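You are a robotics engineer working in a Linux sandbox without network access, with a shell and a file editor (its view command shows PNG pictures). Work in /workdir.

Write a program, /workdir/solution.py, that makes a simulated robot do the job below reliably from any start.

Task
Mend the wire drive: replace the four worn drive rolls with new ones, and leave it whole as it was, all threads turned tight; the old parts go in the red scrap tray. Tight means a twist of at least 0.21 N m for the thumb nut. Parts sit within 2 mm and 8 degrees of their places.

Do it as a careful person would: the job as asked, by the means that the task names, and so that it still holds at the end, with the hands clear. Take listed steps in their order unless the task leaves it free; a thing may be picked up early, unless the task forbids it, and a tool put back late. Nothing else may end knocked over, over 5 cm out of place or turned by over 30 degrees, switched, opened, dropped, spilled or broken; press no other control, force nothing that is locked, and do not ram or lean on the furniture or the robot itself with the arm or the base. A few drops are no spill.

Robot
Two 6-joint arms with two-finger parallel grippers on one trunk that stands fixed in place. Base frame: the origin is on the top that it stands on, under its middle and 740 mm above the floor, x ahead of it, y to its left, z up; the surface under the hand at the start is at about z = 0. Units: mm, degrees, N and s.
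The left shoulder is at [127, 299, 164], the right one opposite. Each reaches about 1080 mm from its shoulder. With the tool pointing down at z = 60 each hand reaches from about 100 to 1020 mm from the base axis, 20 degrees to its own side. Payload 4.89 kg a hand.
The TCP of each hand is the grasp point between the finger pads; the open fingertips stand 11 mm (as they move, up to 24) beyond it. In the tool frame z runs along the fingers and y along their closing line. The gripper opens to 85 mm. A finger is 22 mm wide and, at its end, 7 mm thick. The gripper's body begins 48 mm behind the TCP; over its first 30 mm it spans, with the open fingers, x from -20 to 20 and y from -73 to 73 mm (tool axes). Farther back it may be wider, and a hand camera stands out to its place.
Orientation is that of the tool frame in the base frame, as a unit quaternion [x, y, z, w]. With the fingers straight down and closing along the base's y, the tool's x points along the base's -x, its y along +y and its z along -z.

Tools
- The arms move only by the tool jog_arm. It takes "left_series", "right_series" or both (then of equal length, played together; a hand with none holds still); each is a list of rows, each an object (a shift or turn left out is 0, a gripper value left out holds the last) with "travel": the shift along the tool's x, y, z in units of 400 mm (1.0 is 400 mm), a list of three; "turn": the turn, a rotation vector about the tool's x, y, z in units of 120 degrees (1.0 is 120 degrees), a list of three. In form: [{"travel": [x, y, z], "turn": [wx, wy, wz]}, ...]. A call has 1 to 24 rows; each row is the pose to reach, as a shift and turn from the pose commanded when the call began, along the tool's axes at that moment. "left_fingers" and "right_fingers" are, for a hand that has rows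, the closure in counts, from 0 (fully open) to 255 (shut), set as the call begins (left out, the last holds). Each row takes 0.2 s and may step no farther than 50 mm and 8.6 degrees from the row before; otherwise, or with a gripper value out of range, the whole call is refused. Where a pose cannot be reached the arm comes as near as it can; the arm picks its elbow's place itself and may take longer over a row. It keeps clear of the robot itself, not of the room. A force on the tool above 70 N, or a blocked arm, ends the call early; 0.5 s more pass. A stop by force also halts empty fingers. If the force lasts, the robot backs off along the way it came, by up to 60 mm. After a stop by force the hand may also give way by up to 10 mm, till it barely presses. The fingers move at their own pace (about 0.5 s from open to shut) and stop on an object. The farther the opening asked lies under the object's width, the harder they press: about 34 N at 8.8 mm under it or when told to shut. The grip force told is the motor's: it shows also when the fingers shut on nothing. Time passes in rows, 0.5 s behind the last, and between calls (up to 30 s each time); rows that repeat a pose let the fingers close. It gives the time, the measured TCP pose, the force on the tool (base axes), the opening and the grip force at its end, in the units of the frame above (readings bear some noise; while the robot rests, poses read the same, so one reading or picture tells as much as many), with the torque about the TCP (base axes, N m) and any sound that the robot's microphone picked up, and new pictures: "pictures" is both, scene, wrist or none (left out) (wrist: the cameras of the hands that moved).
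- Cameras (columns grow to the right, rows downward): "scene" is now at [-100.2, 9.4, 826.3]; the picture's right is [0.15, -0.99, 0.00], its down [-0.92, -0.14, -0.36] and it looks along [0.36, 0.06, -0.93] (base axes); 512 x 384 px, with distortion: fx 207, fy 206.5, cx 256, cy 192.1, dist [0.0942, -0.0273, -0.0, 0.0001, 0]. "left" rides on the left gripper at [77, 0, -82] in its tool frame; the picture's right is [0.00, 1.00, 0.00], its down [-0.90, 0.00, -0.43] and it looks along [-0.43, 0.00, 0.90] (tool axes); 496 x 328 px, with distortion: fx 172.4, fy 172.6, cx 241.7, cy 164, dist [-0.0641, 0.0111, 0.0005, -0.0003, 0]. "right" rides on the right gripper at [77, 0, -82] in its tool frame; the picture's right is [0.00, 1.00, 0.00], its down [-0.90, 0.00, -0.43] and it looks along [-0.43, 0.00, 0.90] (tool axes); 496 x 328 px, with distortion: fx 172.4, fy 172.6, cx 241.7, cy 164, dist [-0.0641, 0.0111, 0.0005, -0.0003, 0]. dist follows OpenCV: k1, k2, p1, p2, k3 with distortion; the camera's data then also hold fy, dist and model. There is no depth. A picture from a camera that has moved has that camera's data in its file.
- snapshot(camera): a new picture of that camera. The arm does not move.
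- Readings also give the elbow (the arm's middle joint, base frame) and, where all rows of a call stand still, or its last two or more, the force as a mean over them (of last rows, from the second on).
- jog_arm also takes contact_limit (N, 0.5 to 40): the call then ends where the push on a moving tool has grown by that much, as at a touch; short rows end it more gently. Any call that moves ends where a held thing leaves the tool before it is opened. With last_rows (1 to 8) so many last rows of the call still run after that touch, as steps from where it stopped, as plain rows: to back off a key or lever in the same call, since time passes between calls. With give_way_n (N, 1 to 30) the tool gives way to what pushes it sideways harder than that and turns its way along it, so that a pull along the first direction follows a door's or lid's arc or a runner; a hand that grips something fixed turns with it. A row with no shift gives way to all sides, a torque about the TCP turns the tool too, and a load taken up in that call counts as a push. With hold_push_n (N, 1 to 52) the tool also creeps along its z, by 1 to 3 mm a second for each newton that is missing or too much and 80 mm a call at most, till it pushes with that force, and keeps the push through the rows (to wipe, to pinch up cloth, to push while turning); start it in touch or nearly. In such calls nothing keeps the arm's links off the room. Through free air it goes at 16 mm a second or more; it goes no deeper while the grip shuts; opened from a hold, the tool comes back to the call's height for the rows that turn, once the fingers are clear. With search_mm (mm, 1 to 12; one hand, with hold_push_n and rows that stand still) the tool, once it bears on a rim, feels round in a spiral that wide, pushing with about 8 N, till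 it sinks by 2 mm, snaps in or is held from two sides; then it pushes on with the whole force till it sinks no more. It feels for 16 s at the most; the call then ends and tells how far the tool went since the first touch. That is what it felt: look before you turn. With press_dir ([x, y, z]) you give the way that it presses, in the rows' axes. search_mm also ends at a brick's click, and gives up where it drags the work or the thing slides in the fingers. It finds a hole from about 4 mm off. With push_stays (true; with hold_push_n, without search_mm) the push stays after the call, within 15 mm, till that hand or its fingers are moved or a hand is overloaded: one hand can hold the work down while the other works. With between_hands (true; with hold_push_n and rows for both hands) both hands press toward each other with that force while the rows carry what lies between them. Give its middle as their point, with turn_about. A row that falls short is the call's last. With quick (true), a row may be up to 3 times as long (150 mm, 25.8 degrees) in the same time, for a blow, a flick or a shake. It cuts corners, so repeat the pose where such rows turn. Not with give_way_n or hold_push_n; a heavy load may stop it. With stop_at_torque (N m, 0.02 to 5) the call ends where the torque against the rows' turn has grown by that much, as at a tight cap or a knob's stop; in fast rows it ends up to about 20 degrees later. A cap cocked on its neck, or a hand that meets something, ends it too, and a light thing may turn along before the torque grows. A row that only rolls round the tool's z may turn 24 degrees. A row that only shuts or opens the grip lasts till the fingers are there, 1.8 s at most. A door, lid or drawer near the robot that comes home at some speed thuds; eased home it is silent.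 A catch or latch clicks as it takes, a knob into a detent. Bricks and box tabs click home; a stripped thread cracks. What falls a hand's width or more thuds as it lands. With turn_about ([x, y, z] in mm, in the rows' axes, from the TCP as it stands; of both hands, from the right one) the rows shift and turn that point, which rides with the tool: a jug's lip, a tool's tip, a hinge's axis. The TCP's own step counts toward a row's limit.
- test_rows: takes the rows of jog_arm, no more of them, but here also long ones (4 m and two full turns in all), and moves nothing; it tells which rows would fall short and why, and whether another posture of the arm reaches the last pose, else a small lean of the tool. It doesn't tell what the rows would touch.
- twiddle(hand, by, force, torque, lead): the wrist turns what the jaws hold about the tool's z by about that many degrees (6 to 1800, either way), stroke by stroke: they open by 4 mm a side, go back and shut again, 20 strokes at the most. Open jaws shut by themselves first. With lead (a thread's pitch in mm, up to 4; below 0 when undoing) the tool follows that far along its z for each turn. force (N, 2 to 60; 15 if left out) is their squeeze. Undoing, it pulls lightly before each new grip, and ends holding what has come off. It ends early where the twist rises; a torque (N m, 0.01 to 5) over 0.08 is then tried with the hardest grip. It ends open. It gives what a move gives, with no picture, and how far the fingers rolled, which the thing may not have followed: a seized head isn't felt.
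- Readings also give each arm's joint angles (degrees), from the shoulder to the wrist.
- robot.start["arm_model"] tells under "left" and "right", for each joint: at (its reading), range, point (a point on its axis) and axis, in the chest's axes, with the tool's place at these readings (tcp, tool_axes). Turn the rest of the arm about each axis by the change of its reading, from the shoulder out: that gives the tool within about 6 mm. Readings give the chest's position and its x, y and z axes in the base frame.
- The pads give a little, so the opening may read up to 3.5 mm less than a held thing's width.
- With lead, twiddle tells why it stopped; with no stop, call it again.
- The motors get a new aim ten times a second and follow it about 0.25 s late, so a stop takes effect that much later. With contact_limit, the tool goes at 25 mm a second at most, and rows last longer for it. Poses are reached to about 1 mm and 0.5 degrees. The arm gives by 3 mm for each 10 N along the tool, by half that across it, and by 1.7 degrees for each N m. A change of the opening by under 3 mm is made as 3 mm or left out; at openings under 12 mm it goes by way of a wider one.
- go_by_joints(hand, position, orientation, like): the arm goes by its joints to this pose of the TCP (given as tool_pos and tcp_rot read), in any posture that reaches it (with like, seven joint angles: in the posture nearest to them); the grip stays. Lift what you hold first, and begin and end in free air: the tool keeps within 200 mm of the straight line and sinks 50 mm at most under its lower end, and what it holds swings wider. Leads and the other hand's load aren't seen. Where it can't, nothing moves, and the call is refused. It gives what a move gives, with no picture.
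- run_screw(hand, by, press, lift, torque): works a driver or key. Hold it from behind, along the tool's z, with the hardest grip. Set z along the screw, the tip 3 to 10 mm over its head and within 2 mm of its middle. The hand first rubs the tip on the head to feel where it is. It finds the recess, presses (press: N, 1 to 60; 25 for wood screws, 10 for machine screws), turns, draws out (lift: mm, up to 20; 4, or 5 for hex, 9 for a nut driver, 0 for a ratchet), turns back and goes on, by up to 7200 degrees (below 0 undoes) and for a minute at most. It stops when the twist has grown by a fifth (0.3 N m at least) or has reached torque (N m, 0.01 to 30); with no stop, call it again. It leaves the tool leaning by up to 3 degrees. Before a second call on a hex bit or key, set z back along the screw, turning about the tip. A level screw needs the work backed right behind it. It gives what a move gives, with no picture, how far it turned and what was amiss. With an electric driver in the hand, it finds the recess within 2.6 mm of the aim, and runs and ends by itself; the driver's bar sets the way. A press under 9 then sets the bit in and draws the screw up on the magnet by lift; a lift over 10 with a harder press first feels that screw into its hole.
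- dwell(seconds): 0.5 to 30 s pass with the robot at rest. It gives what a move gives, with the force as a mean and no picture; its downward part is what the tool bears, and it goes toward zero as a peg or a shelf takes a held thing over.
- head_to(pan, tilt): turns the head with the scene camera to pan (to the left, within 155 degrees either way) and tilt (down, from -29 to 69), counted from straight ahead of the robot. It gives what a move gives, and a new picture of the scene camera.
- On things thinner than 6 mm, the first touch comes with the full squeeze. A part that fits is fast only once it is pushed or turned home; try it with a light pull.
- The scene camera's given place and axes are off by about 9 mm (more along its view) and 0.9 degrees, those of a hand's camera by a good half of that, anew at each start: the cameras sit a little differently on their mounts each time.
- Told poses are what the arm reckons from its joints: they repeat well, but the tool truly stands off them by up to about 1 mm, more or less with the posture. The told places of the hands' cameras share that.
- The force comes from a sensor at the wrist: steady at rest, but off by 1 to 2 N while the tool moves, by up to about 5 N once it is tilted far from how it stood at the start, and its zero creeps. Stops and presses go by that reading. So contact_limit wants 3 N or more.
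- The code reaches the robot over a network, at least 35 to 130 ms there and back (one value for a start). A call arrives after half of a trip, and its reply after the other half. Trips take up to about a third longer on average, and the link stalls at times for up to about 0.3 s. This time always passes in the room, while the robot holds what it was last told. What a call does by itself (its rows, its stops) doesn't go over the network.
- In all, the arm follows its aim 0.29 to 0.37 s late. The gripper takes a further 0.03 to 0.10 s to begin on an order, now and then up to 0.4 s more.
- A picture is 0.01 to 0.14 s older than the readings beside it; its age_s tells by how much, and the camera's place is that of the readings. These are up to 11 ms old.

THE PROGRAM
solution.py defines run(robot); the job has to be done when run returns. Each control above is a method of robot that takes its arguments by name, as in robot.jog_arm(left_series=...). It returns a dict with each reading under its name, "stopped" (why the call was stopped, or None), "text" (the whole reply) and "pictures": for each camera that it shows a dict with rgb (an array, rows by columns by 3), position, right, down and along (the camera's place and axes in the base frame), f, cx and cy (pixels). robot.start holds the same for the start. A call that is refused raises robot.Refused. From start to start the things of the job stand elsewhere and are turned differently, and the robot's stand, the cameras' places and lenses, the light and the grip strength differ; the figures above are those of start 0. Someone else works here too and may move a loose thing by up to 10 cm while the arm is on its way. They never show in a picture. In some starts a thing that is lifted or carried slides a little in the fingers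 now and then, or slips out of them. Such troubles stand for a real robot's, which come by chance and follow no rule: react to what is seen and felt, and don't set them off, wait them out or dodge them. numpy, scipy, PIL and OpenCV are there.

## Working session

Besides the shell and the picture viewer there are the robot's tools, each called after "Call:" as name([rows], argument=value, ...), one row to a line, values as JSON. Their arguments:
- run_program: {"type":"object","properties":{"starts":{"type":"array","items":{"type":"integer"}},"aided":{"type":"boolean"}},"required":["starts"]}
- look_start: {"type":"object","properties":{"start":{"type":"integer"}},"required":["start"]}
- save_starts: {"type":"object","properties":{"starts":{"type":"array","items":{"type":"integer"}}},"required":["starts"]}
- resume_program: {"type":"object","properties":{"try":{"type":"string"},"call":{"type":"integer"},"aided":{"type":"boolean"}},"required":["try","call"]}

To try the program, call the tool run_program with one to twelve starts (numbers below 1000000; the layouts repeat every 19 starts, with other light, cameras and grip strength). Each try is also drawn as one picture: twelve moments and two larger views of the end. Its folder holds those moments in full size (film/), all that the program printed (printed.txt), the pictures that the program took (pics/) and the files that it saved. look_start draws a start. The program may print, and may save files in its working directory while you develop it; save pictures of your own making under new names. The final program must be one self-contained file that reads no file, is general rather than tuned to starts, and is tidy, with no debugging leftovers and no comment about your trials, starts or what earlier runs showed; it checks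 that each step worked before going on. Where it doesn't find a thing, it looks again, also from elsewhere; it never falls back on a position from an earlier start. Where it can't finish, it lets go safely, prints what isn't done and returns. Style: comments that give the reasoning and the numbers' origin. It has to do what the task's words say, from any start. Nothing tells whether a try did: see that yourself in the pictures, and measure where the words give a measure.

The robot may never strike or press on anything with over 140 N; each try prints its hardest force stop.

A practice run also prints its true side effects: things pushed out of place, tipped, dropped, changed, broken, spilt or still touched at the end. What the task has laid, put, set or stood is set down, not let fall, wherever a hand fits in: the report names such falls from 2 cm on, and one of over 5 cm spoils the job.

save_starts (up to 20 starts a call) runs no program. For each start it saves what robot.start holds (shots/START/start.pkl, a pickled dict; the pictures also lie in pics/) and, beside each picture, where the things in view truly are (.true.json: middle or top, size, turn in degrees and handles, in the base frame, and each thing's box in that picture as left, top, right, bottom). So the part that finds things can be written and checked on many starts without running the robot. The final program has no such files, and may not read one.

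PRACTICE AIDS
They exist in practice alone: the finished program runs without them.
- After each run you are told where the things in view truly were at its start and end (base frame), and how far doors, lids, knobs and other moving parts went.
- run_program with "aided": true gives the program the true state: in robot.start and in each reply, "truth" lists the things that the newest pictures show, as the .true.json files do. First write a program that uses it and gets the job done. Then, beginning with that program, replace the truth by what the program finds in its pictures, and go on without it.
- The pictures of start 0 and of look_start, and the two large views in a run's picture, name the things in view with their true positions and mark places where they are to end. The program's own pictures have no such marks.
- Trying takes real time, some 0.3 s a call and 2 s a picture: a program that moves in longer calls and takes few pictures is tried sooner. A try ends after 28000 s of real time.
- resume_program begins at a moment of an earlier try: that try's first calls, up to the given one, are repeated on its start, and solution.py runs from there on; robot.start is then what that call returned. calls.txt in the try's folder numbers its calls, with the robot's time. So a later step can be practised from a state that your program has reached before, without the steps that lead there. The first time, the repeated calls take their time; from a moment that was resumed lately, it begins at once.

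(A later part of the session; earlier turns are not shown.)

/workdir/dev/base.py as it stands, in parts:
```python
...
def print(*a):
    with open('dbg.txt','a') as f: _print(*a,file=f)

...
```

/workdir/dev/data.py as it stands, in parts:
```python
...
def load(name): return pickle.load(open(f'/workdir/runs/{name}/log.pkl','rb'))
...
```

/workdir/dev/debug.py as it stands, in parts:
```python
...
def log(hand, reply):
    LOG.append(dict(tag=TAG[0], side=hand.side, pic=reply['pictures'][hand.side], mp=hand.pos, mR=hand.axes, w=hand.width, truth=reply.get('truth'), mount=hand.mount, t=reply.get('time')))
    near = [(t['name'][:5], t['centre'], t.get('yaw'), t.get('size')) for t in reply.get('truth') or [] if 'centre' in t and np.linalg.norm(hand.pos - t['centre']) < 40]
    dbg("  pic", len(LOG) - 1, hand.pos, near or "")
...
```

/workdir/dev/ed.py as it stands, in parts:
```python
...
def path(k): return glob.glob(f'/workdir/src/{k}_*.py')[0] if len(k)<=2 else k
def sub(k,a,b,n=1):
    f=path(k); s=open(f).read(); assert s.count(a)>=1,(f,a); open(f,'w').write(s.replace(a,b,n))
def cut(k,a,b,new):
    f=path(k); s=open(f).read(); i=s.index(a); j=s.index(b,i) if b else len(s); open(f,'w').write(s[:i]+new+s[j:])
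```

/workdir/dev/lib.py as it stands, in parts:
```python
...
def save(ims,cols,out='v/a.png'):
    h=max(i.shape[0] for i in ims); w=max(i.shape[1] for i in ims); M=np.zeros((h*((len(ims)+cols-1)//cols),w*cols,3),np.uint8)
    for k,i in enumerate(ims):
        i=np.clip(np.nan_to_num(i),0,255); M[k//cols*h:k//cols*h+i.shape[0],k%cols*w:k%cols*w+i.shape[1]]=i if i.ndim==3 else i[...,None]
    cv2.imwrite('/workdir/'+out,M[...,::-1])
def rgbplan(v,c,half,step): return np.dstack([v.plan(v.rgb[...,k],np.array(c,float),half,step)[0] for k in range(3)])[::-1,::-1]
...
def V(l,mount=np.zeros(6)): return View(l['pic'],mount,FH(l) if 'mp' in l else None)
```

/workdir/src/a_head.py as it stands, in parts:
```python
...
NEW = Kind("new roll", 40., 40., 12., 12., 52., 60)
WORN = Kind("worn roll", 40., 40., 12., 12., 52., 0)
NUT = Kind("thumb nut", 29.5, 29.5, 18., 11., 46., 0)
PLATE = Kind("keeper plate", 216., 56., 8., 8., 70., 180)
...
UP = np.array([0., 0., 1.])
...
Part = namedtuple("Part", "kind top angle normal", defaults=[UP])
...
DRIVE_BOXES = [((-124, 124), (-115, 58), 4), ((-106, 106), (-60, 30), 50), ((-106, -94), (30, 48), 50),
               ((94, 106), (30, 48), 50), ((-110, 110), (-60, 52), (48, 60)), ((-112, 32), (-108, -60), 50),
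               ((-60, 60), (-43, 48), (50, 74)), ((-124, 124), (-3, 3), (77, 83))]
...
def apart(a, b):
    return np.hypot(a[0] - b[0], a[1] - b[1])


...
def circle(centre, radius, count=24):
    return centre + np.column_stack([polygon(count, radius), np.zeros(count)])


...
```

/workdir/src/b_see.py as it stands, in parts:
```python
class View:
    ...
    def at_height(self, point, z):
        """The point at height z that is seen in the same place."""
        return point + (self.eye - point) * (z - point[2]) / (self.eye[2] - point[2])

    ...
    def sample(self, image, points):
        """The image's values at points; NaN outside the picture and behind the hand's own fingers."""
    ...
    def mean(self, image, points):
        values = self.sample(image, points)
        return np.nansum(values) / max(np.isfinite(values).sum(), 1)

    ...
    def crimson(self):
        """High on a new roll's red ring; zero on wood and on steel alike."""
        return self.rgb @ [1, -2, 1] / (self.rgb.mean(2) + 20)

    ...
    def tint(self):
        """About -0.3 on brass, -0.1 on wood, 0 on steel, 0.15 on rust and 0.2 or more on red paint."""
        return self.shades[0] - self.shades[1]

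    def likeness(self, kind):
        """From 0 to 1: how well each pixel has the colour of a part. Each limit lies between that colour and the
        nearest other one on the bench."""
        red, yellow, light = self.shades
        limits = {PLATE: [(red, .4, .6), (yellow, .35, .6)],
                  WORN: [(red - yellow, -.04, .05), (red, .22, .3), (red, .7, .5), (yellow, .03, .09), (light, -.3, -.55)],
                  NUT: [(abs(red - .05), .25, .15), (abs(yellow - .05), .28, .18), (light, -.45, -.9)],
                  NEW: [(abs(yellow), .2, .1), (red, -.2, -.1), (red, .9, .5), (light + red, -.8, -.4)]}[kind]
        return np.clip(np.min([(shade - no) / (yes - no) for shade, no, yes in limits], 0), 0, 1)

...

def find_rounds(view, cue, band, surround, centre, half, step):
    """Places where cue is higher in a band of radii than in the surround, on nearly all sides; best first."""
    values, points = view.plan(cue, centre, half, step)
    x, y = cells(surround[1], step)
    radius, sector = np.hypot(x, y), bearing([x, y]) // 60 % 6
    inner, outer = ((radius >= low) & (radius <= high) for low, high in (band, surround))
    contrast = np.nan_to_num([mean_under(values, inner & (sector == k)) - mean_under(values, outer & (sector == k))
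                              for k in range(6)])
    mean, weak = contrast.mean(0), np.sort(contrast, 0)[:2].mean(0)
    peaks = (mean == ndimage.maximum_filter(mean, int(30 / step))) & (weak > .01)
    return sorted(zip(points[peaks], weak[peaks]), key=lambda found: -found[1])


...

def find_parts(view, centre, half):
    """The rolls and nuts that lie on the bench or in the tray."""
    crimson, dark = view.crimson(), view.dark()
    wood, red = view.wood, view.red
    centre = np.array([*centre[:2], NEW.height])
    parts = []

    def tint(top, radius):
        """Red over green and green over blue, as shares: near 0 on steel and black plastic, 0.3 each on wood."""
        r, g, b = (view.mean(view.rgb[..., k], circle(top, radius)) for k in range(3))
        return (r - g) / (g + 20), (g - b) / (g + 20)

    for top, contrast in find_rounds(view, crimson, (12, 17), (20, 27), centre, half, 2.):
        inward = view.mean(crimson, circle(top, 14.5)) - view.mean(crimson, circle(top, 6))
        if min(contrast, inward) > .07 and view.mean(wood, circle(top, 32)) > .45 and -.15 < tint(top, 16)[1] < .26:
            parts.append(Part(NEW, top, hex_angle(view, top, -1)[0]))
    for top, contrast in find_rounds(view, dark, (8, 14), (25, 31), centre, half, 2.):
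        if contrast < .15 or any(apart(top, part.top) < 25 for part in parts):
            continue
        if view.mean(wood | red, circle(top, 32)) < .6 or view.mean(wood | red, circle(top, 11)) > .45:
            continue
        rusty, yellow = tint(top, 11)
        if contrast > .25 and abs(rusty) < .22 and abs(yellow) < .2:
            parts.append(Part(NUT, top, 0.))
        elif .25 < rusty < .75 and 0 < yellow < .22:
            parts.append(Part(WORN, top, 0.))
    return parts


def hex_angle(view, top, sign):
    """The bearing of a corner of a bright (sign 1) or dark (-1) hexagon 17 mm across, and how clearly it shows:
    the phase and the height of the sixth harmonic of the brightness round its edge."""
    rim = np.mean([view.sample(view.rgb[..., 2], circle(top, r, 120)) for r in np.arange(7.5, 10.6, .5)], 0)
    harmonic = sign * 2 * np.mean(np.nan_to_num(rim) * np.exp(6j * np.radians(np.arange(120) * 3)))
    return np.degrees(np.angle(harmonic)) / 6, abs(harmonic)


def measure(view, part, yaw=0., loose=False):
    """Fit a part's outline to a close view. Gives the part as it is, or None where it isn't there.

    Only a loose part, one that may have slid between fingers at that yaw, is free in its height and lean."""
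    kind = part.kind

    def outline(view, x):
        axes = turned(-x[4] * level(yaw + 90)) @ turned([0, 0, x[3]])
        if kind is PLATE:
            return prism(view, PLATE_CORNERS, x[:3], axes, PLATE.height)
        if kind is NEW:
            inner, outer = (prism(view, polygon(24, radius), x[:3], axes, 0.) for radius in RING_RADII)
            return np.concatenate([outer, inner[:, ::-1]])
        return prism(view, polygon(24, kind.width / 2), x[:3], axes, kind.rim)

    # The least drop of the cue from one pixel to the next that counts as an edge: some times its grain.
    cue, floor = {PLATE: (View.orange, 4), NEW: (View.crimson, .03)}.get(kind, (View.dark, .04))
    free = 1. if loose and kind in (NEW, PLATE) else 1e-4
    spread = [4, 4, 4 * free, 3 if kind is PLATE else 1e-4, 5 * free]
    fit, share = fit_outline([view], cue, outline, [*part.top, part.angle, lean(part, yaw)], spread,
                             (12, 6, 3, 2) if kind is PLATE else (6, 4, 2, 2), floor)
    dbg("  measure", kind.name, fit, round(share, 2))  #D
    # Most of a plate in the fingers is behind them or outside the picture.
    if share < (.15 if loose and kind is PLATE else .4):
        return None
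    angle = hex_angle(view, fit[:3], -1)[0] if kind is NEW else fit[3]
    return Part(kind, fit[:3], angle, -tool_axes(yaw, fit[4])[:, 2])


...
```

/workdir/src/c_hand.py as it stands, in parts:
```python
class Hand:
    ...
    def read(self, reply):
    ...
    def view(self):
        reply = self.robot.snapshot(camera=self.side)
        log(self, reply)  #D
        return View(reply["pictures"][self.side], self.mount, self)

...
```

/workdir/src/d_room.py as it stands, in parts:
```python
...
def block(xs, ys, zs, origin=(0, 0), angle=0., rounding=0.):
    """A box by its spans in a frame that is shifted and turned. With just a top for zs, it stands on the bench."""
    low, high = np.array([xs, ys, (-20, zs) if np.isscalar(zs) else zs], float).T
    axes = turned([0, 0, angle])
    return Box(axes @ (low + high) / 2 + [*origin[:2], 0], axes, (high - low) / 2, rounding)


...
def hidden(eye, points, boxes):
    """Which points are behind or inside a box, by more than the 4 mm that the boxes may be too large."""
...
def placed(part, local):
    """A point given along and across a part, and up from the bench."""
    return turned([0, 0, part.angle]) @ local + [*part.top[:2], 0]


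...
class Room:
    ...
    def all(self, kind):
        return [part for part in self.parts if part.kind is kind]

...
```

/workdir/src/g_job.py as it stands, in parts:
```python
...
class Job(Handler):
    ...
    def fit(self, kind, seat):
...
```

```bash
cd /workdir && cat src/g_job.py; cat dev/cheat.py dev/drops.py dev/use_cheat.py dev/debug.py
```

```text
# How far over its seat a part first meets the pins or studs, and how far the nut then goes down its thread.
ENTRY = {NEW: 20., WORN: 20., PLATE: 19., NUT: 3.5}
THREAD_LENGTH = 7.7
# The 0.21 N m asked for, and a margin for the sensor.
TIGHT = .25


class Job(Handler):
    """The steps of the job. Each can be begun again after trouble, and goes on from what is done of it."""

    def __init__(self, robot):
        super().__init__(robot)
        self.shaft_angles = {}

    def seated(self, kind, seat):
        drive = self.hand.drive
        return Part(kind, placed(drive, seat), self.shaft_angles.get(seat, drive.angle))

    def work_yaw(self, kind):
        """The fingers close across the plate, but along it on a roll, where the other roll is in the way."""
        hand, drive = self.hand, self.hand.drive
        if kind is PLATE and hand.held:
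            return hand.lapped(Pose(drive.top, drive.angle - hand.held.turn, 0.)).yaw
        poses = [hand.lapped(Pose(drive.top, drive.angle + turn - 90 * (kind is not PLATE), 0.)) for turn in (0, 180)]
        return min((pose.yaw for pose in poses if hand.in_range(pose, 140)), key=lambda yaw: abs(yaw - hand.aim.yaw))

    def take_off(self, seat):
        kind = self.room.fitted[seat]
        part = self.seated(kind, seat)
        pose = grip_pose(part, self.work_yaw(kind))
        self.go(raised(pose, 35), kind.opening)
        self.grasp(part, pose)
        del self.room.fitted[seat]
        self.draw_out(pose, ENTRY[kind] + 12)

    def draw_out(self, pose, by):
        hand, kind = self.hand, self.hand.held.kind
        if hand.move(backed(pose, by), 4, contact_limit=20):
            with self.attempt(pose):
                hand.move(pose, 4, contact_limit=6)
                self.release()
                raise self.lose(kind, pose.pos, "sticks")

    def reach_round(self, nut):
        pose = grip_pose(nut, self.work_yaw(NUT))
        self.go(raised(pose, 25), NUT.opening)
        if self.hand.move(pose, 4, contact_limit=6):
            raise Trouble("the fingers met something on their way round the thumb nut")

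    def unscrew(self, seat, high=0.):
        hand, nut = self.hand, self.seated(NUT, seat)
        self.reach_round(nut._replace(top=nut.top + high * UP))
        # A call makes some 900 degrees, and the nut is on by about 2200.
        if not any("come off" in hand.twiddle(by=-1800, force=20, lead=-THREAD_PITCH, torque=.6) for _ in range(5)):
            raise Trouble("the thumb nut does not come off")
        self.room.fitted.pop(seat, None)
        self.hold(nut._replace(top=hand.pos - GRIP_HEIGHT * UP))
        hand.fingers(NUT.width - 10)
        hand.move(raised(hand.aim, 10), 6)

    def remove(self, seat):
        if seat in self.room.fitted:
            (self.unscrew if seat in NUT_SEATS else self.take_off)(seat)
        if self.hand.held:
            self.put_aside()

    def read_shafts(self):
        """Seen from straight above, the shafts' hexagons shine against the rust of the worn rolls."""
        hand = self.hand
        for seats in ROLL_SEATS[:2], ROLL_SEATS[2:]:
            self.go(self.over(placed(hand.drive, np.mean(seats, 0)), 160, hand.drive.angle - 90), 85)
            view = hand.view()
            for seat in seats:
                self.shaft_angles[seat] = hex_angle(view, placed(hand.drive, seat), 1)[0]
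        dbg("  shafts", np.array(list(self.shaft_angles.values())))  #D

    def check_tray(self):
        """Look into the tray, wherever it has got to."""
        for _ in range(4):
            tray = self.locate(TRAY, self.hand.pos)
            tries = product((150, 200, 260), sorted(wrap(tray.angle + np.arange(4) * 90), key=abs))
            self.go_to_first(self.over(tray.top - 32 * level(yaw), z, yaw) for z, yaw in tries)
            self.room.forget(tray)
            self.look(tray.top)
            if any(apart(now.top, tray.top) < 25 for now in self.room.all(TRAY)):
                return
        raise Trouble("the scrap tray could not be pinned down")

    def tray_spots(self, hand):
        """Free places in the tray, each with a yaw at which a hand gets there. Four that leave room for each other
        come first."""
        tray = self.locate(TRAY, hand.pos)
        corners = list(product((32, -32), (28, -28)))
        for xy in corners + list(product(range(-52, 53, 13), range(-32, 33, 16))):
            roll = Part(WORN, placed(tray, [*xy, TRAY_FLOOR + WORN.height]), 0.)
            if gaps([roll.top], self.room.boxes(hand))[0] > WORN.width / 2 + 5:
                poses = [hand.lapped(grip_pose(roll, tray.angle + turn)) for turn in range(0, 360, 45)]
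                for pose in sorted(poses, key=lambda pose: abs(pose.yaw - self.hand.aim.yaw)):
                    if self.clearance(hand, [pose, raised(pose, CARRY)], WORN.width + 8) > 5:
                        yield roll, pose.yaw
                        break

    def put_in_tray(self):
        """The tray may be moved while the hand is on its way, so its floor is looked for on arrival."""
        hand = self.hand
        # Either face of a worn roll may be up.
        hand.held = Held(WORN, GRIP_HEIGHT * UP, 0., wrap(hand.held.tilt, 180))
        for roll, yaw in self.tray_spots(hand):
            pose = self.pose_for(roll, yaw)
            if hand.reaches([raised(pose, 100), pose]):
                self.go(raised(pose, CARRY))
                view = hand.view()
                floor = [p for p in circle(roll.top - WORN.height * UP, 28) if not view.holds(p, hand.held)]
                dbg("  floor", len(floor), floor and view.mean(view.red, np.array(floor)))  #D
                if floor and view.mean(view.red, np.array(floor)) > .6:
                    self.set_down(roll, yaw)
                return self.check_tray()
        self.put_aside()

    def scrap(self, seat):
        """Bring the worn roll from a seat to the tray, where those of the seats before it are to lie too."""
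        room = self.room
        for _ in range(6):
            if self.hand.held and abs(wrap(self.hand.held.tilt, 180)) > 20:
                self.put_aside()
            if not self.hand.held:
                scrapped = sum(room.in_tray(part.top) for part in room.all(WORN))
                if room.fitted.get(seat) is not WORN and scrapped > ROLL_SEATS.index(seat):
                    return
                self.switch(max(self.hands, key=lambda hand: (any(self.tray_spots(hand)), hand is self.hand)))
                self.take_off(seat) if room.fitted.get(seat) is WORN else self.pick(WORN, self.hand.pos)
            self.put_in_tray()
        raise Trouble("the worn roll could not be put in the tray")

    def bring(self, kind, seat):
        """Fetch a part and hold it over its seat. One that sits askew in the fingers is set down and gripped anew."""
        near = self.put_aside() if self.hand.held else placed(self.room.drive, seat)
        for _ in range(5):
            turn = self.seated(kind, seat).angle - self.work_yaw(kind)
            self.pick(kind, near, turn)
            hand = self.hand
            # The guide tubes beside the rolls leave the fingers 9 degrees either way.
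            if abs(hand.held.tilt) < 4 and (kind is not NEW or abs(wrap(turn - hand.held.turn, 60)) < 9):
                self.go(raised(self.pose_for(self.seated(kind, seat), self.work_yaw(kind)), ENTRY[kind] + 12))
                # A nut has no mark to tell its height by, so any slide of it is too much.
                if self.inspect_grip() < (1.2 if kind is NUT else 6) and abs(hand.held.tilt) < 4:
                    return
            near = self.put_aside()
        raise Trouble(f"the {kind.name} could not be gripped squarely")

    def lower_onto(self, seat):
        """Lower the held part onto its pins or stud; where it stays high, try again a little to each side."""
        hand, kind = self.hand, self.hand.held.kind
        part, yaw = self.seated(kind, seat), self.work_yaw(kind)
        yaw += wrap(part.angle - hand.held.turn - yaw, kind.period) if kind.period else 0.
        swing = {NEW: 5., PLATE: .5, NUT: 0.}[kind]
        misses = [(0, 0, 0), (0, 0, swing), (0, 0, -swing)] + [(*xy, 0) for xy in [*polygon(4, 1.5), *polygon(8, 3)]]
        for dx, dy, turn in misses:
            pose = self.pose_for(part._replace(top=part.top + [dx, dy, 0]), yaw + turn)
            hand.move(raised(pose, ENTRY[kind] + 4), 10)
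            hand.trim()
            hand.move(raised(pose, -4), 1.2, contact_limit=5)
            high = hand.pos[2] - pose.pos[2]
            dbg("  seat", kind.name, (round(float(dx), 1), round(float(dy), 1), turn), hand.pos - pose.pos, round(hand.yaw - pose.yaw, 2))  #D
            if 1.5 < high < {NEW: 10.5, PLATE: 16, NUT: 0}[kind]:
                wiggle = [Pose(raised(pose, high).pos + .7 * level(a), pose.yaw + swing * unit(a)[1], pose.tilt)
                          for a in range(30, 720, 45)]
                hand.play(wiggle + [raised(pose, high)] * 2, hold_push_n=6)
                hand.sync()
                high = hand.pos[2] - pose.pos[2]
                dbg("  wiggled", hand.pos - pose.pos)  #D
            if high < 1.7:
                return
            hand.move(raised(pose, ENTRY[kind] + 4), 6)
            self.inspect_grip()
        raise Trouble(f"the {kind.name} does not go onto its seat")

    def fit(self, kind, seat):
        self.bring(kind, seat)
        self.lower_onto(seat)
        hand, part = self.hand, self.seated(kind, seat)
        hand.play([hand.aim] * 5, hold_push_n=12)
        hand.sync()
        self.release()
        seen = measure(hand.view(), part, hand.yaw, loose=True)
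        if not seen or np.linalg.norm(seen.top - part.top) > 3:
            raise self.lose(kind, part.top, "doesn't sit in its place")
        self.room.fitted[seat] = kind

    def screw_on(self, seat):
        """Run a nut down till it is tight. One that ends too high has gone on cocked, and is taken off again."""
        if seat not in self.room.fitted:
            start = (*seat[:2], seat[2] + THREAD_LENGTH)
            self.bring(NUT, start)
            self.lower_onto(start)
            self.room.fitted[seat] = self.end_hold()
        hand, nut = self.hand, self.seated(NUT, seat)
        if hand.width > NUT.width + 5:
            self.reach_round(nut)
        for _ in range(4):
            if hand.twiddle(by=1800, force=20, lead=THREAD_PITCH, torque=.35):
                break
        twist = self.try_twist(nut)
        hand.move(raised(hand.aim, 30), 15)
        # The camera looks from the side, so each millimetre too high shows as 0.7 mm off the stud.
        seen = measure(hand.view(), nut)
        dbg("  nut", round(twist, 3), seen and seen.top - nut.top)  #D
        if not seen:
            del self.room.fitted[seat]
            raise self.lose(NUT, nut.top, "is not on its stud")
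        if apart(seen.top, nut.top) > 1.8:
            self.unscrew(seat)
            raise Trouble("the thumb nut does not go down to the plate")
        if twist < TIGHT:
            raise Trouble("the thumb nut is not tight")

    def try_twist(self, nut):
        """Turn the nut on in small steps, and give the twist that it bears, as read with the wrist at rest."""
        hand = self.hand
        pose = grip_pose(nut, self.work_yaw(NUT) + 15)
        hand.move(pose, width=NUT.opening)
        zero = hand.twist
        # Under the full squeeze the reading jitters; three quarters of it are enough for this twist.
        hand.fingers(NUT.width - 6.5)
        for turn in range(2, 42, 2):
            hand.move(pose._replace(yaw=pose.yaw - turn))
            twist = hand.twist - zero
            dbg("  twist", round(twist, 3), hand.width)  #D
            if twist > TIGHT:
                break
        hand.fingers(NUT.opening)
        return twist

    def retrieve(self):
        """Take up the part that has gone astray. A nut that has fallen onto a stud may have caught its thread."""
        kind, near = self.astray
        part = self.search(kind, near)
        if part:
            dbg("  stray", kind.name, middle(part), part.normal)  #D
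            self.astray = kind, part.top
            studs = [seat for seat in NUT_SEATS if np.linalg.norm((part.top - self.seated(NUT, seat).top) / [1, 1, 4]) < 4]
            if kind is NUT and studs:
                self.unscrew(studs[0], part.top[2] - studs[0][2])
            else:
                pose = self.choose_grip(part)
                self.go(backed(pose, HOVER), kind.opening)
                self.grasp(part, pose)
                self.draw_out(pose, CARRY)
        self.astray = None

    def back_off(self):
        """After trouble: note whether the part has slipped out, and rise clear of whatever is round the fingers."""
        hand = self.hand
        hand.read(self.robot.dwell(seconds=1))
        hand.sync()
        if hand.has_lost_hold():
            self.astray = self.end_hold(), hand.pos
        elif hand.held:
            self.astray = None
        if not hand.held:
            hand.fingers(min(hand.width + 8, 85))
        if hand.pos[2] < 170:
            hand.move(backed(hand.aim, 45), 5, contact_limit=15)

    def persist(self, step, *arguments):
        for tries_left in range(10, -1, -1):
            dbg("STEP", step.__name__, [getattr(a, "name", a) for a in arguments], round(self.hand.reply["time"]))  #D
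            TAG[0] = step.__name__  #D
            try:
                if self.astray:
                    self.retrieve()
                return step(*arguments)
            except (Trouble, self.robot.Refused) as trouble:
                dbg("TROUBLE", trouble, self.hand.pos, round(self.hand.reply["time"], 1))  #D
                if not tries_left:
                    raise
                self.back_off()

    def mend(self):
        self.get_bearings()
        self.plate_angle = self.room.drive.angle
        for seat in NUT_SEATS + [PLATE_SEAT]:
            self.persist(self.remove, seat)
        self.persist(self.read_shafts)
        self.persist(self.check_tray)
        for seat in ROLL_SEATS:
            self.persist(self.scrap, seat)
        for seat in ROLL_SEATS:
            self.persist(self.fit, NEW, seat)
        self.persist(self.fit, PLATE, PLATE_SEAT)
        for seat in NUT_SEATS:
            self.persist(self.screw_on, seat)
        self.persist(self.check_tray)
        self.persist(self.scrap, ROLL_SEATS[-1])
        self.withdraw()


def run(robot):
    job = Job(robot)
    try:
        job.mend()
        print("done")
    except Trouble as trouble:
        print("Not finished:", trouble)

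# truth-based stand-in for the stray search; records the views that the real one would get
NAMES = {NEW: 'new drive roll', WORN: 'worn drive roll', NUT: 'thumb nut', PLATE: 'keeper plate'}
def true_stray(self, kind, n):
    room = self.room
    known = [middle(p) for p in room.all(kind)] + [placed(room.drive, s) - 6 * UP for s, k in room.fitted.items() if k is kind]
    now = [t for l in LOG[n:] for t in l.get('truth') or [] if 'centre' in t and t['name'] == NAMES[kind]]
    now = [t for t in now if t['centre'][2] > 0 and all(np.linalg.norm(k - t['centre']) > 10 for k in known)]
    return now[-1] if now else None
def record(self, kind, near, n, t, m):
    room = self.room
    CASES.append(dict(kind=kind.name, near=np.array(near), t=t, far=LOG[n:m], close=LOG[m:], drive=tuple(room.drive[1:3]), fitted={s: k.name for s, k in room.fitted.items()},
                      parts=[(p.kind.name, p.top, p.angle) for p in room.parts], fixed={k: [tuple(b) for b in v] for k, v in [(getattr(k, "side", k), v) for k, v in room.fixed.items()]}))
    pickle.dump(CASES, open('cases.pkl', 'wb'))
CASES = []
RNG = np.random.default_rng()
def cheat_search(self, kind, near):
    n = len(LOG)
    for spot in [near] + [placed(self.room.drive, [*xy, 0]) for xy in ((0, 130), (-230, 0), (230, 0), (0, -150))]:
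        self.look_from_all_sides(spot, 110, 220)
        t = true_stray(self, kind, n)
        if t: break
    else:
        raise RuntimeError("LOST " + kind.name)
    m, c = len(LOG), np.array(t['centre'], float)
    dbg("LIES", kind.name, t['centre'], 'tilt', t['tilt'], 'from drive', (c - self.room.drive.top)[:2].round(), 'flew', round(apart(c, near)))
    views = self.look_from_all_sides(c + RNG.uniform(-8, 8, 3), 90, c[2] + (130 if kind is PLATE else 65))
    t = true_stray(self, kind, m) or t
    c = np.array(t['centre'], float)
    record(self, kind, near, n, t, m)
    for view in views: self.room.note(view, c, 120, None)
    normal = turned(t['tilt'] * level(t['yaw'] + 90 * (kind is PLATE) + RNG.choice([0, 180]))) @ UP
    if kind in (WORN, PLATE) and normal[2] < 0: normal = -normal
    part = Part(kind, c + normal * kind.height / 2, t['yaw'] + 90 * (kind is not PLATE), normal)
    self.room.add(part); self.room.forget(part)
    return part

# practice only: opens the fingers now and then during a carry
RNG = np.random.default_rng()
_play, BUDGET = Hand.play, {("remove", PLATE): 1, ("remove", NUT): 1, ("scrap", WORN): 4, ("fit", NEW): 6, ("fit", PLATE): 2, ("screw_on", NUT): 4}
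def dropping_play(self, poses, width=None, **options):
    key = self.held and (TAG[0], self.held.kind)
    if self.held and width is None and not options and BUDGET.get(key) and min(poses[-1].pos[2], self.aim.pos[2]) > 110:
        if RNG.random() < (P_HIGH if apart(poses[-1].pos, self.aim.pos) > 20 else P_LOW) * (.25 if TAG[0] == "remove" else 1):
            BUDGET[key] -= 1
            share = RNG.random()
            cut = Pose(*(a + (b - a) * share for a, b in zip(self.aim, poses[-1])))
            held, self.held = self.held, None
            _play(self, line(self.aim, cut))
            _play(self, line(cut, poses[-1], 25)[:1] * 2, held.kind.width + 8)
            _play(self, [raised(self.aim, 20)])
            _play(self, [self.aim], held.kind.width - 10)
            self.held = held
            dbg("DROP", held.kind.name, cut.pos)
            raise Trouble("practice drop")
    return _play(self, poses, width, **options)
Hand.play = dropping_play
P_HIGH, P_LOW = .6, .25

_persist, _retrieve = Job.persist, Handler.retrieve
def strict_retrieve(self):
    try: _retrieve(self)
    except Trouble as e:
        if "no hand" in str(e) or "is lost" in str(e): raise RuntimeError(str(e))
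        raise
def skipping_persist(self, step, *a):
    try: _persist(self, step, *a)
    except (RuntimeError, Trouble) as e:
        dbg("SKIP", e); self.astray = None
        if self.hand.held: raise
Job.persist, Handler.retrieve = skipping_persist, strict_retrieve
Handler.search = cheat_search


import pickle, traceback
np.set_printoptions(precision=2, suppress=True, linewidth=200)
LOG, TAG, LAST = [], ["start"], {}
def dbg(*a):
    with open('dbg.txt', 'a') as f: print(*a, file=f)
def log(hand, reply):
    LOG.append(dict(tag=TAG[0], side=hand.side, pic=reply['pictures'][hand.side], mp=hand.pos, mR=hand.axes, w=hand.width, truth=reply.get('truth'), mount=hand.mount, t=reply.get('time')))
    near = [(t['name'][:5], t['centre'], t.get('yaw'), t.get('size')) for t in reply.get('truth') or [] if 'centre' in t and np.linalg.norm(hand.pos - t['centre']) < 40]
    dbg("  pic", len(LOG) - 1, hand.pos, near or "")
_run = run
def run(robot):
    try: _run(robot)
    except Exception: dbg(traceback.format_exc()); print(traceback.format_exc()[-300:])
    pickle.dump(LOG, open('log.pkl', 'wb'))
```

```bash
cd /workdir && cat dev/t15.py dev/sim.py dev/cases.py dev/lib.py dev/ed.py build.sh dev/pic.py dev/tr.py; ls runs | tr '\n' ' '
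```

```text
exec(open('/workdir/dev/sim.py').read())
from multiprocessing import Pool
cv2.setNumThreads(1)
C=cases()
def truemid(c):
    t=c['t']; m=np.array(t['centre'],float)
    if c['kind']=='thumb nut': m[2]+=3.5*np.cos(np.radians(t['tilt']))
    return m
def err(p,c): return np.linalg.norm(p.top-p.normal*p.kind.height/2-c['t']['centre']) if p else 999
def one(i):
    c=C[i]; k=KIND[c['kind']]; m=truemid(c); room=job_of(c).room; o=np.array([*c['drive'][0][:2],0])
    if len(c['close'])<2: return None
    rel=lambda p:p and tuple((middle(p)-o).round().astype(int).tolist())
    M=Matcher([V(l,l['mount']) for l in c['close']],k,room); t=time.time()
    s,p=M.best(m+[6,-5,0],30 if k is not PLATE else 60); t=time.time()-t
    s2,q=M.best(m,130,[m]) if k is not PLATE else (0,None)
    F=Matcher([V(l,l['mount']) for l in c['far'][-4:]],k,room); tried=[]; rank=9; sf=0
    spot=np.mean([v.eye for v in F.views],0)
    for n in range(4):
        sf,f=F.best(spot,230,tried)
        if err(f,c)<20: rank=n; break
        if not f: break
        tried.append(middle(f))
    tt=c['t']['tilt']
    if k in (WORN,PLATE): tt=min(tt,180-tt)
    tilt=np.degrees(np.arccos(np.clip(p.normal[2],-1,1))) if p else 999
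    return i,k.name[0],tuple((m-o).round().astype(int).tolist()),tt,round(s,2),round(err(p,c),1),round(tilt-tt),round(s2,2),rel(q),round(t,1),rank,round(sf,2),round(apart(spot,m))
if __name__=='__main__':
    R=[r for r in Pool(2).map(one,list(map(int,sys.argv[1:])) or range(len(C))) if r]
    pickle.dump(R,open('/tmp/R.pkl','wb'))
    for k in 'nwtk':
        x=np.array([[r[4],r[5],abs(r[6]),r[7],r[11]] for r in R if r[1]==k])
        if len(x): print(k,len(x),'score/err/tilt/neg/far',*np.percentile(x,[5,50,95],axis=0).T)
    for r in R:
        if r[5]>3 or abs(r[6])>12 or r[4]<.55 or r[10]>0: print(*r[:7],'rank',*r[10:])
    print('neg',[(r[0],r[1],float(r[7]),r[8]) for r in sorted(R,key=lambda r:-r[7])[:24]])
exec(open('/workdir/dev/lib.py').read())
from cases import cases
KIND={k.name:k for k in (NEW,WORN,NUT,PLATE,TRAY)}
LOG=[];TAG=['']
class FR:
    start=pickle.load(open('/workdir/shots/0/start.pkl','rb'))
def job_of(c,bare=False):
    j=Job(FR); r=j.room
    r.place_drive(Part(PLATE,*c['drive'])); r.fitted={s:KIND[k] for s,k in c['fitted'].items()}
    for k in ('walls','leaflet'):
        if k in c['fixed']: r.fixed[k]=[Box(*b) for b in c['fixed'][k]]
    r.parts=[Part(KIND[k],t,a) for k,t,a in c['parts']]
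    for h in j.hands: h.reaches=lambda way:True; h.drive=r.drive
    j.switch=lambda h:setattr(j,'hand',h)
    j.hand=j.hands[c['far'][0]['side']=='right']
    if bare:
        for l in pickle.load(open(f"/workdir/runs/{c['run']}/log.pkl",'rb'))[13:40]:
            v=V(l,l['mount']); r.bare=CELL*ndimage.distance_transform_edt(np.pad((r.bare>0)|(v.sample(v.wood,BENCH)>.5)&(np.linalg.norm(BENCH-v.eye,axis=-1)<1.7*v.eye[2]),1))[1:-1,1:-1]
    return j
import pickle,glob,os
def cases(pat='0*'):
    out=[]
    for d in sorted(glob.glob(f'/workdir/runs/{pat}_start*/cases.pkl')):
        last=None
        for c in pickle.load(open(d,'rb')):
            key=(c['kind'],tuple(c['t']['centre']),c['t']['tilt']) if c['t'] else None
            if key is None or key!=last: out.append(dict(c,run=d.split('/')[3]))
            last=key
    return out
import sys,glob,pickle,time; sys.path.insert(0,'/workdir/dev')
for f in sorted(glob.glob('/workdir/src/*.py')): exec(compile(open(f).read(),f,'exec'))
dbg=lambda *a:None
np.set_printoptions(precision=2,suppress=True,linewidth=220)
def save(ims,cols,out='v/a.png'):
    h=max(i.shape[0] for i in ims); w=max(i.shape[1] for i in ims); M=np.zeros((h*((len(ims)+cols-1)//cols),w*cols,3),np.uint8)
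    for k,i in enumerate(ims):
        i=np.clip(np.nan_to_num(i),0,255); M[k//cols*h:k//cols*h+i.shape[0],k%cols*w:k%cols*w+i.shape[1]]=i if i.ndim==3 else i[...,None]
    cv2.imwrite('/workdir/'+out,M[...,::-1])
def rgbplan(v,c,half,step): return np.dstack([v.plan(v.rgb[...,k],np.array(c,float),half,step)[0] for k in range(3)])[::-1,::-1]
class FH:
    def __init__(s,l): s.pos=np.array(l['mp']); s.axes=np.array(l['mR']); s.width=l['w']
def V(l,mount=np.zeros(6)): return View(l['pic'],mount,FH(l) if 'mp' in l else None)
import glob
def path(k): return glob.glob(f'/workdir/src/{k}_*.py')[0] if len(k)<=2 else k
def sub(k,a,b,n=1):
    f=path(k); s=open(f).read(); assert s.count(a)>=1,(f,a); open(f,'w').write(s.replace(a,b,n))
def cut(k,a,b,new):
    f=path(k); s=open(f).read(); i=s.index(a); j=s.index(b,i) if b else len(s); open(f,'w').write(s[:i]+new+s[j:])
#!/bin/bash
# build.sh dev|final
cd /workdir
if [ "$1" = final ]; then cat src/*.py | grep -v '#D$' > solution.py; else cat src/*.py dev/debug.py $2 > solution.py; fi
python -c "import ast;ast.parse(open('solution.py').read())" && wc -l solution.py
if [ "$1" = final ]; then python dev/lint.py all; else python dev/lint.py; fi
exec(open('/workdir/dev/lib.py').read())
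ims=[];C={}
for a in sys.argv[2:]:
    r,i=a.split(':'); r=r.replace('_','_start')
    if r not in C: C[r]=pickle.load(open(f'/workdir/runs/{r}/log.pkl','rb'))
    im=np.ascontiguousarray(np.array(C[r][int(i)]['pic']['rgb'])[::-1,::-1]); cv2.putText(im,a,(2,12),0,.45,(0,255,0)); ims.append(im)
save(ims,int(sys.argv[1]))
import sys,glob,re
for d in sorted(glob.glob(f'/workdir/runs/{sys.argv[1]}_start'+(sys.argv[2] if len(sys.argv)>2 else '*'))):
    out=[];last=None
    for l in open(d+'/dbg.txt'):
        l=l.strip(); s=None
        if l.startswith('DROP') or 'left the' in l and l.startswith('TROUBLE'): s='\n '+('D' if l[0]=='D' else 'SLIP')
        elif l.startswith('LIES'):
            m=re.match(r'LIES (\w)\w+ \w+ \[(.*)\] tilt (\d+) from drive \[(.*)\]',l); s=f"{m[1]}({','.join(m[4].replace('.','').split())},{int(float(m[2].split(',')[2]))})t{m[3]}"
        elif l.startswith(('TROUBLE','SKIP','WRONG')) and 'practice' not in l: s=re.sub(r'the |keeper plate|new roll|worn roll|thumb nut|TROUBLE |\[.*','',l)[:34].strip()
        elif 'Error' in l: s=l[:80]
        if s and (s[0]=='\n' or s not in out[-2:]): out.append(s)
        elif s: out[-1]+=''
    print('==',d.split('/')[-1],' | '.join(out).replace('| \n','\n'))
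002_start0 003_start0 004_start0 005_start0 006_start0 007_start0 008_start0 009_start0 010_start13 010_start18 010_start2 010_start5 010_start6 010_start7 011_start10 011_start13 011_start18 011_start5 011_start6 011_start7 012_start0 012_start13 012_start6 013_start0 013_start1 013_start10 013_start3 013_start4 013_start7 013_start8 013_start9 014_start11 014_start14 014_start15 014_start16 014_start2 014_start5 015_start12 015_start3 015_start7 016_start12 016_start17 016_start18 016_start3 016_start7 016_start9 017_start0 017_start1 017_start10 017_start11 017_start13 017_start14 017_start15 017_start16 017_start2 017_start5 017_start6 017_start8 018_start1 018_start12 018_start17 018_start18 018_start3 018_start4 018_start5 018_start6 018_start7 018_start9 
```

```bash
cd /workdir
cat > dev/mkdet.py <<'E'
exec(open('/workdir/dev/sim.py').read())
rng=np.random.default_rng(0); D=[]
for d in sorted(glob.glob('/workdir/runs/01[678]_start*')):
    try: L=pickle.load(open(d+'/log.pkl','rb'))
    except Exception as e: print(d,e); continue
    pl=[t for l in L[:8] for t in l.get('truth') or [] if t['name']=='keeper plate' and 'centre' in t]
    if not pl: print(d,'no truth'); continue
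    idx=[i for i,l in enumerate(L) if i>12 and l.get('truth') and 'mp' in l and abs(l['mR'][2,2])>.95]
    pick=sorted(set(idx[:4])|set(rng.choice(idx,min(36,len(idx)),replace=False)))
    D+=[dict(L[i],run=d.split('/')[-1],i=i,drive=pl[0]['centre']) for i in pick]
pickle.dump(D,open('/workdir/dev/det.pkl','wb')); print(len(D)); print([t for t in D[10]['truth']][:4])
E
OMP_NUM_THREADS=1 python dev/mkdet.py
```

```text
1028
[{'name': 'new drive roll', 'centre': [195.0, 337.0, 6.0], 'size': [40.0, 40.0, 12.0], 'yaw': 30.0, 'tilt': 0, 'foot_top_z': [0.0, 12.0]}, {'name': 'new drive roll', 'centre': [370.0, 318.0, 6.0], 'size': [40.0, 40.0, 12.0], 'yaw': -104.0, 'tilt': 0, 'foot_top_z': [0.0, 12.0]}, {'name': 'new drive roll', 'centre': [292.0, 282.0, 6.0], 'size': [40.0, 40.0, 12.0], 'yaw': 80.0, 'tilt': 0, 'foot_top_z': [0.0, 12.0]}, {'name': 'new drive roll', 'centre': [114.0, 82.0, 6.0], 'size': [40.0, 40.0, 12.0], 'yaw': -23.0, 'tilt': 0, 'foot_top_z': [0.0, 12.0]}]
```

```bash
cd /workdir && cat > dev/t16.py <<'E'
exec(open('/workdir/dev/sim.py').read())
from multiprocessing import Pool
from collections import Counter
cv2.setNumThreads(1)
D=pickle.load(open('/workdir/dev/det.pkl','rb'))
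TK={'new drive roll':NEW,'worn drive roll':WORN,'thumb nut':NUT}
def one(i):
    l=D[i]; v=V(l,l['mount']); c=v.eye*[1,1,0]; half=380 if v.eye[2]>350 else 200
    drive=[block(*s,l['drive'],-90.) for s in DRIVE_BOXES]+[block((-108,108),(-40,40),95,l['drive'],-90.)]
    found=[p for p in find_parts(v,c,half) if not hidden(v.eye,p.top[None],drive)[0]]
    T=[t for t in l['truth'] if t['name'] in TK and 'centre' in t]; out=[]; used=set()
    for t in T:
        k=TK[t['name']]; top=np.array(t['centre'])+k.height/2*UP; m=v.at_height(top-(5.5 if k is NUT else 0)*UP,12)
        near=[n for n,p in enumerate(found) if apart(p.top,m)<(14 if top[2]<25 else 45)]; used|=set(near)
        if top[2]>25 and t['tilt']<5: continue
        ring=circle(top,k.width/2+6); clear=np.isfinite(v.sample(v.wood,ring)).all() and not hidden(v.eye,ring,drive).any()
        clear&=all(apart(v.at_height(np.array(o['centre']),12),m)>75 for o in T if o['centre'][2]>25 and o is not t)
        d=np.linalg.norm(top-v.eye); clear&=d<1.45*v.eye[2]
        lie='tray' if 8<t['centre'][2]<11 and k is WORN else 'flat' if t['tilt']<5 or k is WORN and t['tilt']>175 else 'odd'
        got=found[near[0]].kind.name[0] if near else '-'
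        if clear or got not in ('-',k.name[0]): out.append((i,k.name[0],lie,'far' if d>300 else 'near',got,top,apart(found[near[0]].top,m) if near else 0))
    out+=[(i,'-','','',p.kind.name[0],p.top,0) for n,p in enumerate(found) if n not in used and p.top[0]<l['drive'][0]+190]
    return out
if __name__=='__main__':
    R=sum(Pool(2).map(one,range(0,len(D),int(sys.argv[1]))),[])
    pickle.dump(R,open('/tmp/R16.pkl','wb'))
    C=Counter(r[1:5] for r in R)
    for key in sorted({k[:3] for k in C}): print(*key,{k[3]:n for k,n in C.items() if k[:3]==key})
    print('err',np.percentile([r[6] for r in R if r[1]==r[4]],[50,95,100]))
    bad=[r for r in R if r[1]!=r[4] and not (r[2]=='odd' and r[4]=='-') or r[2]=='odd' and r[4]!='-']
    bad.sort(key=lambda r:r[1:5]); ims=[]
    for r in bad[::len(bad)//60+1]:
        im=np.ascontiguousarray(np.nan_to_num(rgbplan(V(D[r[0]],D[r[0]]['mount']),r[5],45,1.)).clip(0,255).astype(np.uint8)); cv2.putText(im,f'{r[0]} {r[1]}>{r[4]}',(1,10),0,.35,(0,255,0)); ims.append(im)
    if ims: save(ims,12)
E
time OMP_NUM_THREADS=1 python dev/t16.py 1
```

```text
-   {'t': 12, 'n': 22, 'w': 43}
n flat far {'n': 390, '-': 140}
n flat near {'n': 223, '-': 7}
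n odd far {'-': 4}
n odd near {'-': 17, 'n': 1}
t flat far {'t': 97, '-': 64}
t flat near {'t': 204, '-': 10}
t odd far {'-': 4}
t odd near {'-': 3, 't': 1}
w flat far {'n': 62, 'w': 2, '-': 13}
w flat near {'n': 54, '-': 7, 'w': 2}
w odd far {'-': 2}
w odd near {'-': 9, 't': 1}
w tray far {'-': 99, 'w': 120}
w tray near {'w': 199, '-': 55}
err [ 1.71  7.06 13.74]
real	1m35.453s
user	2m48.744s
sys	0m2.005s
```

View /workdir/v/a.png

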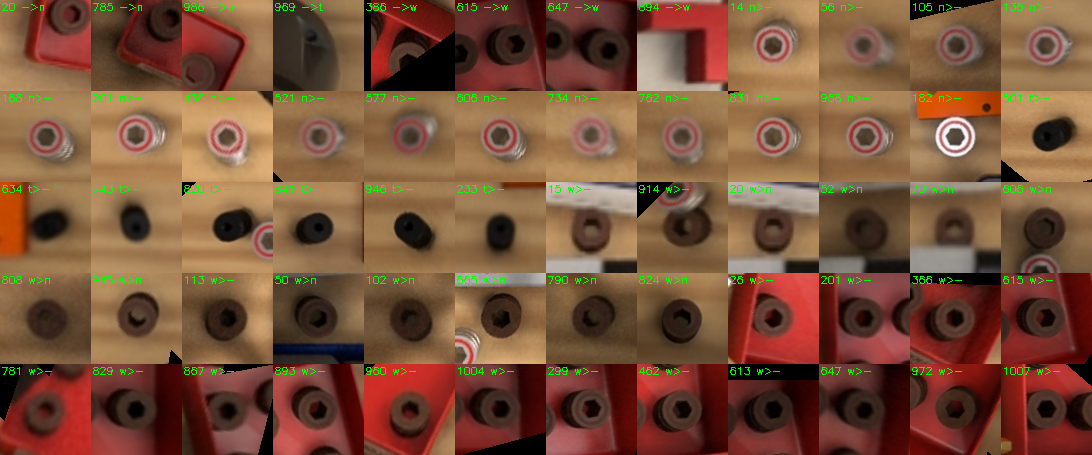

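```bash
cd /workdir && sed -i 's/clear&=d<1.45\*v.eye\[2\]/clear\&=d<1.45*v.eye[2] and abs(top-c)[:2].max()<half-25/' dev/t16.py && cat > dev/t17.py <<'E'
exec(open('/workdir/dev/sim.py').read())
D=pickle.load(open('/workdir/dev/det.pkl','rb'))
S={}
for l in D[::2]:
    v=V(l,l['mount']); drive=[block(*s,l['drive'],-90.) for s in DRIVE_BOXES]+[block((-108,108),(-40,40),95,l['drive'],-90.)]
    for t in l['truth']:
        if t['name']=='worn drive roll' and 'centre' in t and t['centre'][2]<11 and t['tilt']<5:
            top=np.array(t['centre'])+6*UP; ring=circle(top,15)
            if hidden(v.eye,circle(top,30),drive).any() or not np.isfinite(v.sample(v.wood,circle(top,30))).all() or np.linalg.norm(top-v.eye)>1.45*v.eye[2]: continue
            where=('tray' if top[2]>14 else 'wood')+('far' if np.linalg.norm(top-v.eye)>300 else 'near')
            for name,pts in (('worn '+where,ring),('round '+where,circle(top-12*UP,29))):
                x=[np.nanmedian(v.sample(s,pts)) for s in (*v.shades,v.tint())]
                S.setdefault(name,[]).append(x+[v.wood.mean()])
for k,x in sorted(S.items()): print(k,len(x),*np.percentile(x,[1,10,50,90,99],axis=0).T)
E
OMP_NUM_THREADS=1 python dev/t17.py
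```

```text
round trayfar 89 [0.48 0.6  0.85 1.11 1.2 ] [0.05 0.05 0.08 0.13 0.16] [-1.21 -1.01 -0.74 -0.42 -0.36] [0.4  0.53 0.79 0.99 1.07] [0.3  0.34 0.44 0.48 0.55]
round traynear 124 [0.45 0.51 0.63 1.14 1.28] [0.01 0.03 0.07 0.12 0.14] [-1.37 -1.21 -0.58 -0.18 -0.07] [0.4  0.45 0.58 1.01 1.14] [0.31 0.32 0.44 0.5  0.59]
round woodfar 30 [0.23 0.23 0.25 0.27 0.29] [0.28 0.3  0.34 0.37 0.37] [-0.6  -0.56 -0.15  0.02  0.04] [-0.11 -0.11 -0.08 -0.05 -0.04] [0.28 0.32 0.38 0.48 0.57]
round woodnear 18 [0.23 0.23 0.25 0.26 0.28] [0.3  0.31 0.34 0.37 0.39] [-0.64 -0.53 -0.31 -0.18 -0.11] [-0.13 -0.12 -0.09 -0.07 -0.06] [0.26 0.28 0.5  0.59 0.66]
worn trayfar 89 [0.33 0.35 0.39 0.43 0.48] [0.14 0.15 0.17 0.19 0.2 ] [-1.06 -0.97 -0.71 -0.61 -0.53] [0.17 0.19 0.22 0.26 0.28] [0.3  0.34 0.44 0.48 0.55]
worn traynear 124 [0.32 0.35 0.38 0.41 0.43] [0.12 0.14 0.17 0.19 0.22] [-1.13 -1.04 -0.86 -0.65 -0.58] [0.18 0.19 0.22 0.24 0.26] [0.31 0.32 0.44 0.5  0.59]
worn woodfar 30 [0.32 0.33 0.36 0.38 0.4 ] [0.17 0.19 0.21 0.25 0.26] [-1.22 -1.13 -0.84 -0.6  -0.55] [0.08 0.11 0.14 0.18 0.2 ] [0.28 0.32 0.38 0.48 0.57]
worn woodnear 18 [0.35 0.36 0.37 0.4  0.42] [0.12 0.14 0.17 0.18 0.18] [-1.3  -1.21 -1.08 -0.82 -0.73] [0.19 0.2  0.21 0.26 0.27] [0.26 0.28 0.5  0.59 0.66]
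```

```bash
cd /workdir && cat > /tmp/e.py <<'E'
import sys; sys.path.insert(0,'dev')
from ed import *
cut('b','def find_parts','def hex_angle','''def find_parts(view, centre, half):
    """The rolls and nuts that lie upright on the bench or in the tray: rounds of their colour with wood or tray
    about them. A new roll is told by its red ring, on steel that is brighter than any rust."""
    centre, ground, parts = np.array([*centre[:2], NEW.height]), view.wood | view.red, []
    for kind, cue, band, surround, least in ((NEW, view.crimson(), (12, 17), (20, 27), .07),
                                             (WORN, view.likeness(WORN), (12, 18), (26, 32), .4),
                                             (NUT, view.likeness(NUT), (0, 11), (24, 30), .5)):
        for top, contrast in find_rounds(view, cue, band, surround, centre, half):
            if contrast > least and view.mean(ground, circle(top, 32)) > .45:
                if kind is not NEW:
                    parts.append(Part(kind, top, 0.))
                elif view.mean(view.likeness(NEW), circle(top, 15)) > .4:
                    parts.append(Part(kind, top, hex_angle(view, top, -1)))
    return parts


''')
sub('b','def find_rounds(view, cue, band, surround, centre, half, step):','def find_rounds(view, cue, band, surround, centre, half, step=2.):')
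sub('b','''    """The bearing of a corner of a bright (sign 1) or dark (-1) hexagon 17 mm across, and how clearly it shows:
    the phase and the height of the sixth harmonic of the brightness round its edge."""''','''    """The bearing of a corner of a bright (sign 1) or dark (-1) hexagon 17 mm across: the phase of the sixth
    harmonic of the brightness round its edge."""''')
sub('b','''    harmonic = sign * 2 * np.mean(np.nan_to_num(rim) * np.exp(6j * np.radians(np.arange(120) * 3)))
    return np.degrees(np.angle(harmonic)) / 6, abs(harmonic)''','''    return -np.angle(sign * np.fft.fft(np.nan_to_num(rim))[6], deg=True) / 6''')
sub('b','hex_angle(view, fit[:3], -1)[0]','hex_angle(view, fit[:3], -1)')
sub('g','hex_angle(view, placed(hand.drive, seat), 1)[0]','hex_angle(view, placed(hand.drive, seat), 1)')
cut('b','        red, yellow, light = self.shades\n','        return np.clip(np.min','''        (red, yellow, light), tint = self.shades, self.tint()
        limits = {PLATE: [(red, .4, .6), (yellow, .35, .6)],
                  WORN: [(tint, -.03, .06), (tint, .42, .3), (red, .22, .3), (yellow, .03, .09), (light, -.3, -.55)],
                  NUT: [(abs(red - .05), .25, .15), (abs(yellow - .05), .28, .18), (light, -.45, -.9)],
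                  NEW: [(abs(yellow), .2, .1), (red, -.2, -.1), (red, .9, .5), (light + red, -.8, -.4)]}[kind]
''')
E
python /tmp/e.py; time OMP_NUM_THREADS=1 python dev/t16.py 1
```

```text
-   {'n': 20, 't': 11, 'w': 1}
n flat far {'n': 355, '-': 4}
n flat near {'n': 143, '-': 82}
n odd far {'-': 3}
n odd near {'-': 17, 'n': 1}
t flat far {'t': 81, '-': 7}
t flat near {'t': 174, '-': 18}
t odd far {'-': 2}
t odd near {'-': 3, 't': 1}
w flat far {'w': 53}
w flat near {'w': 52, 'n': 2}
w odd far {'-': 1}
w odd near {'-': 9, 't': 1}
w tray far {'w': 113}
w tray near {'w': 228, '-': 3}
err [1.45 4.   8.57]
real	2m8.349s
user	3m58.824s
sys	0m3.189s
```

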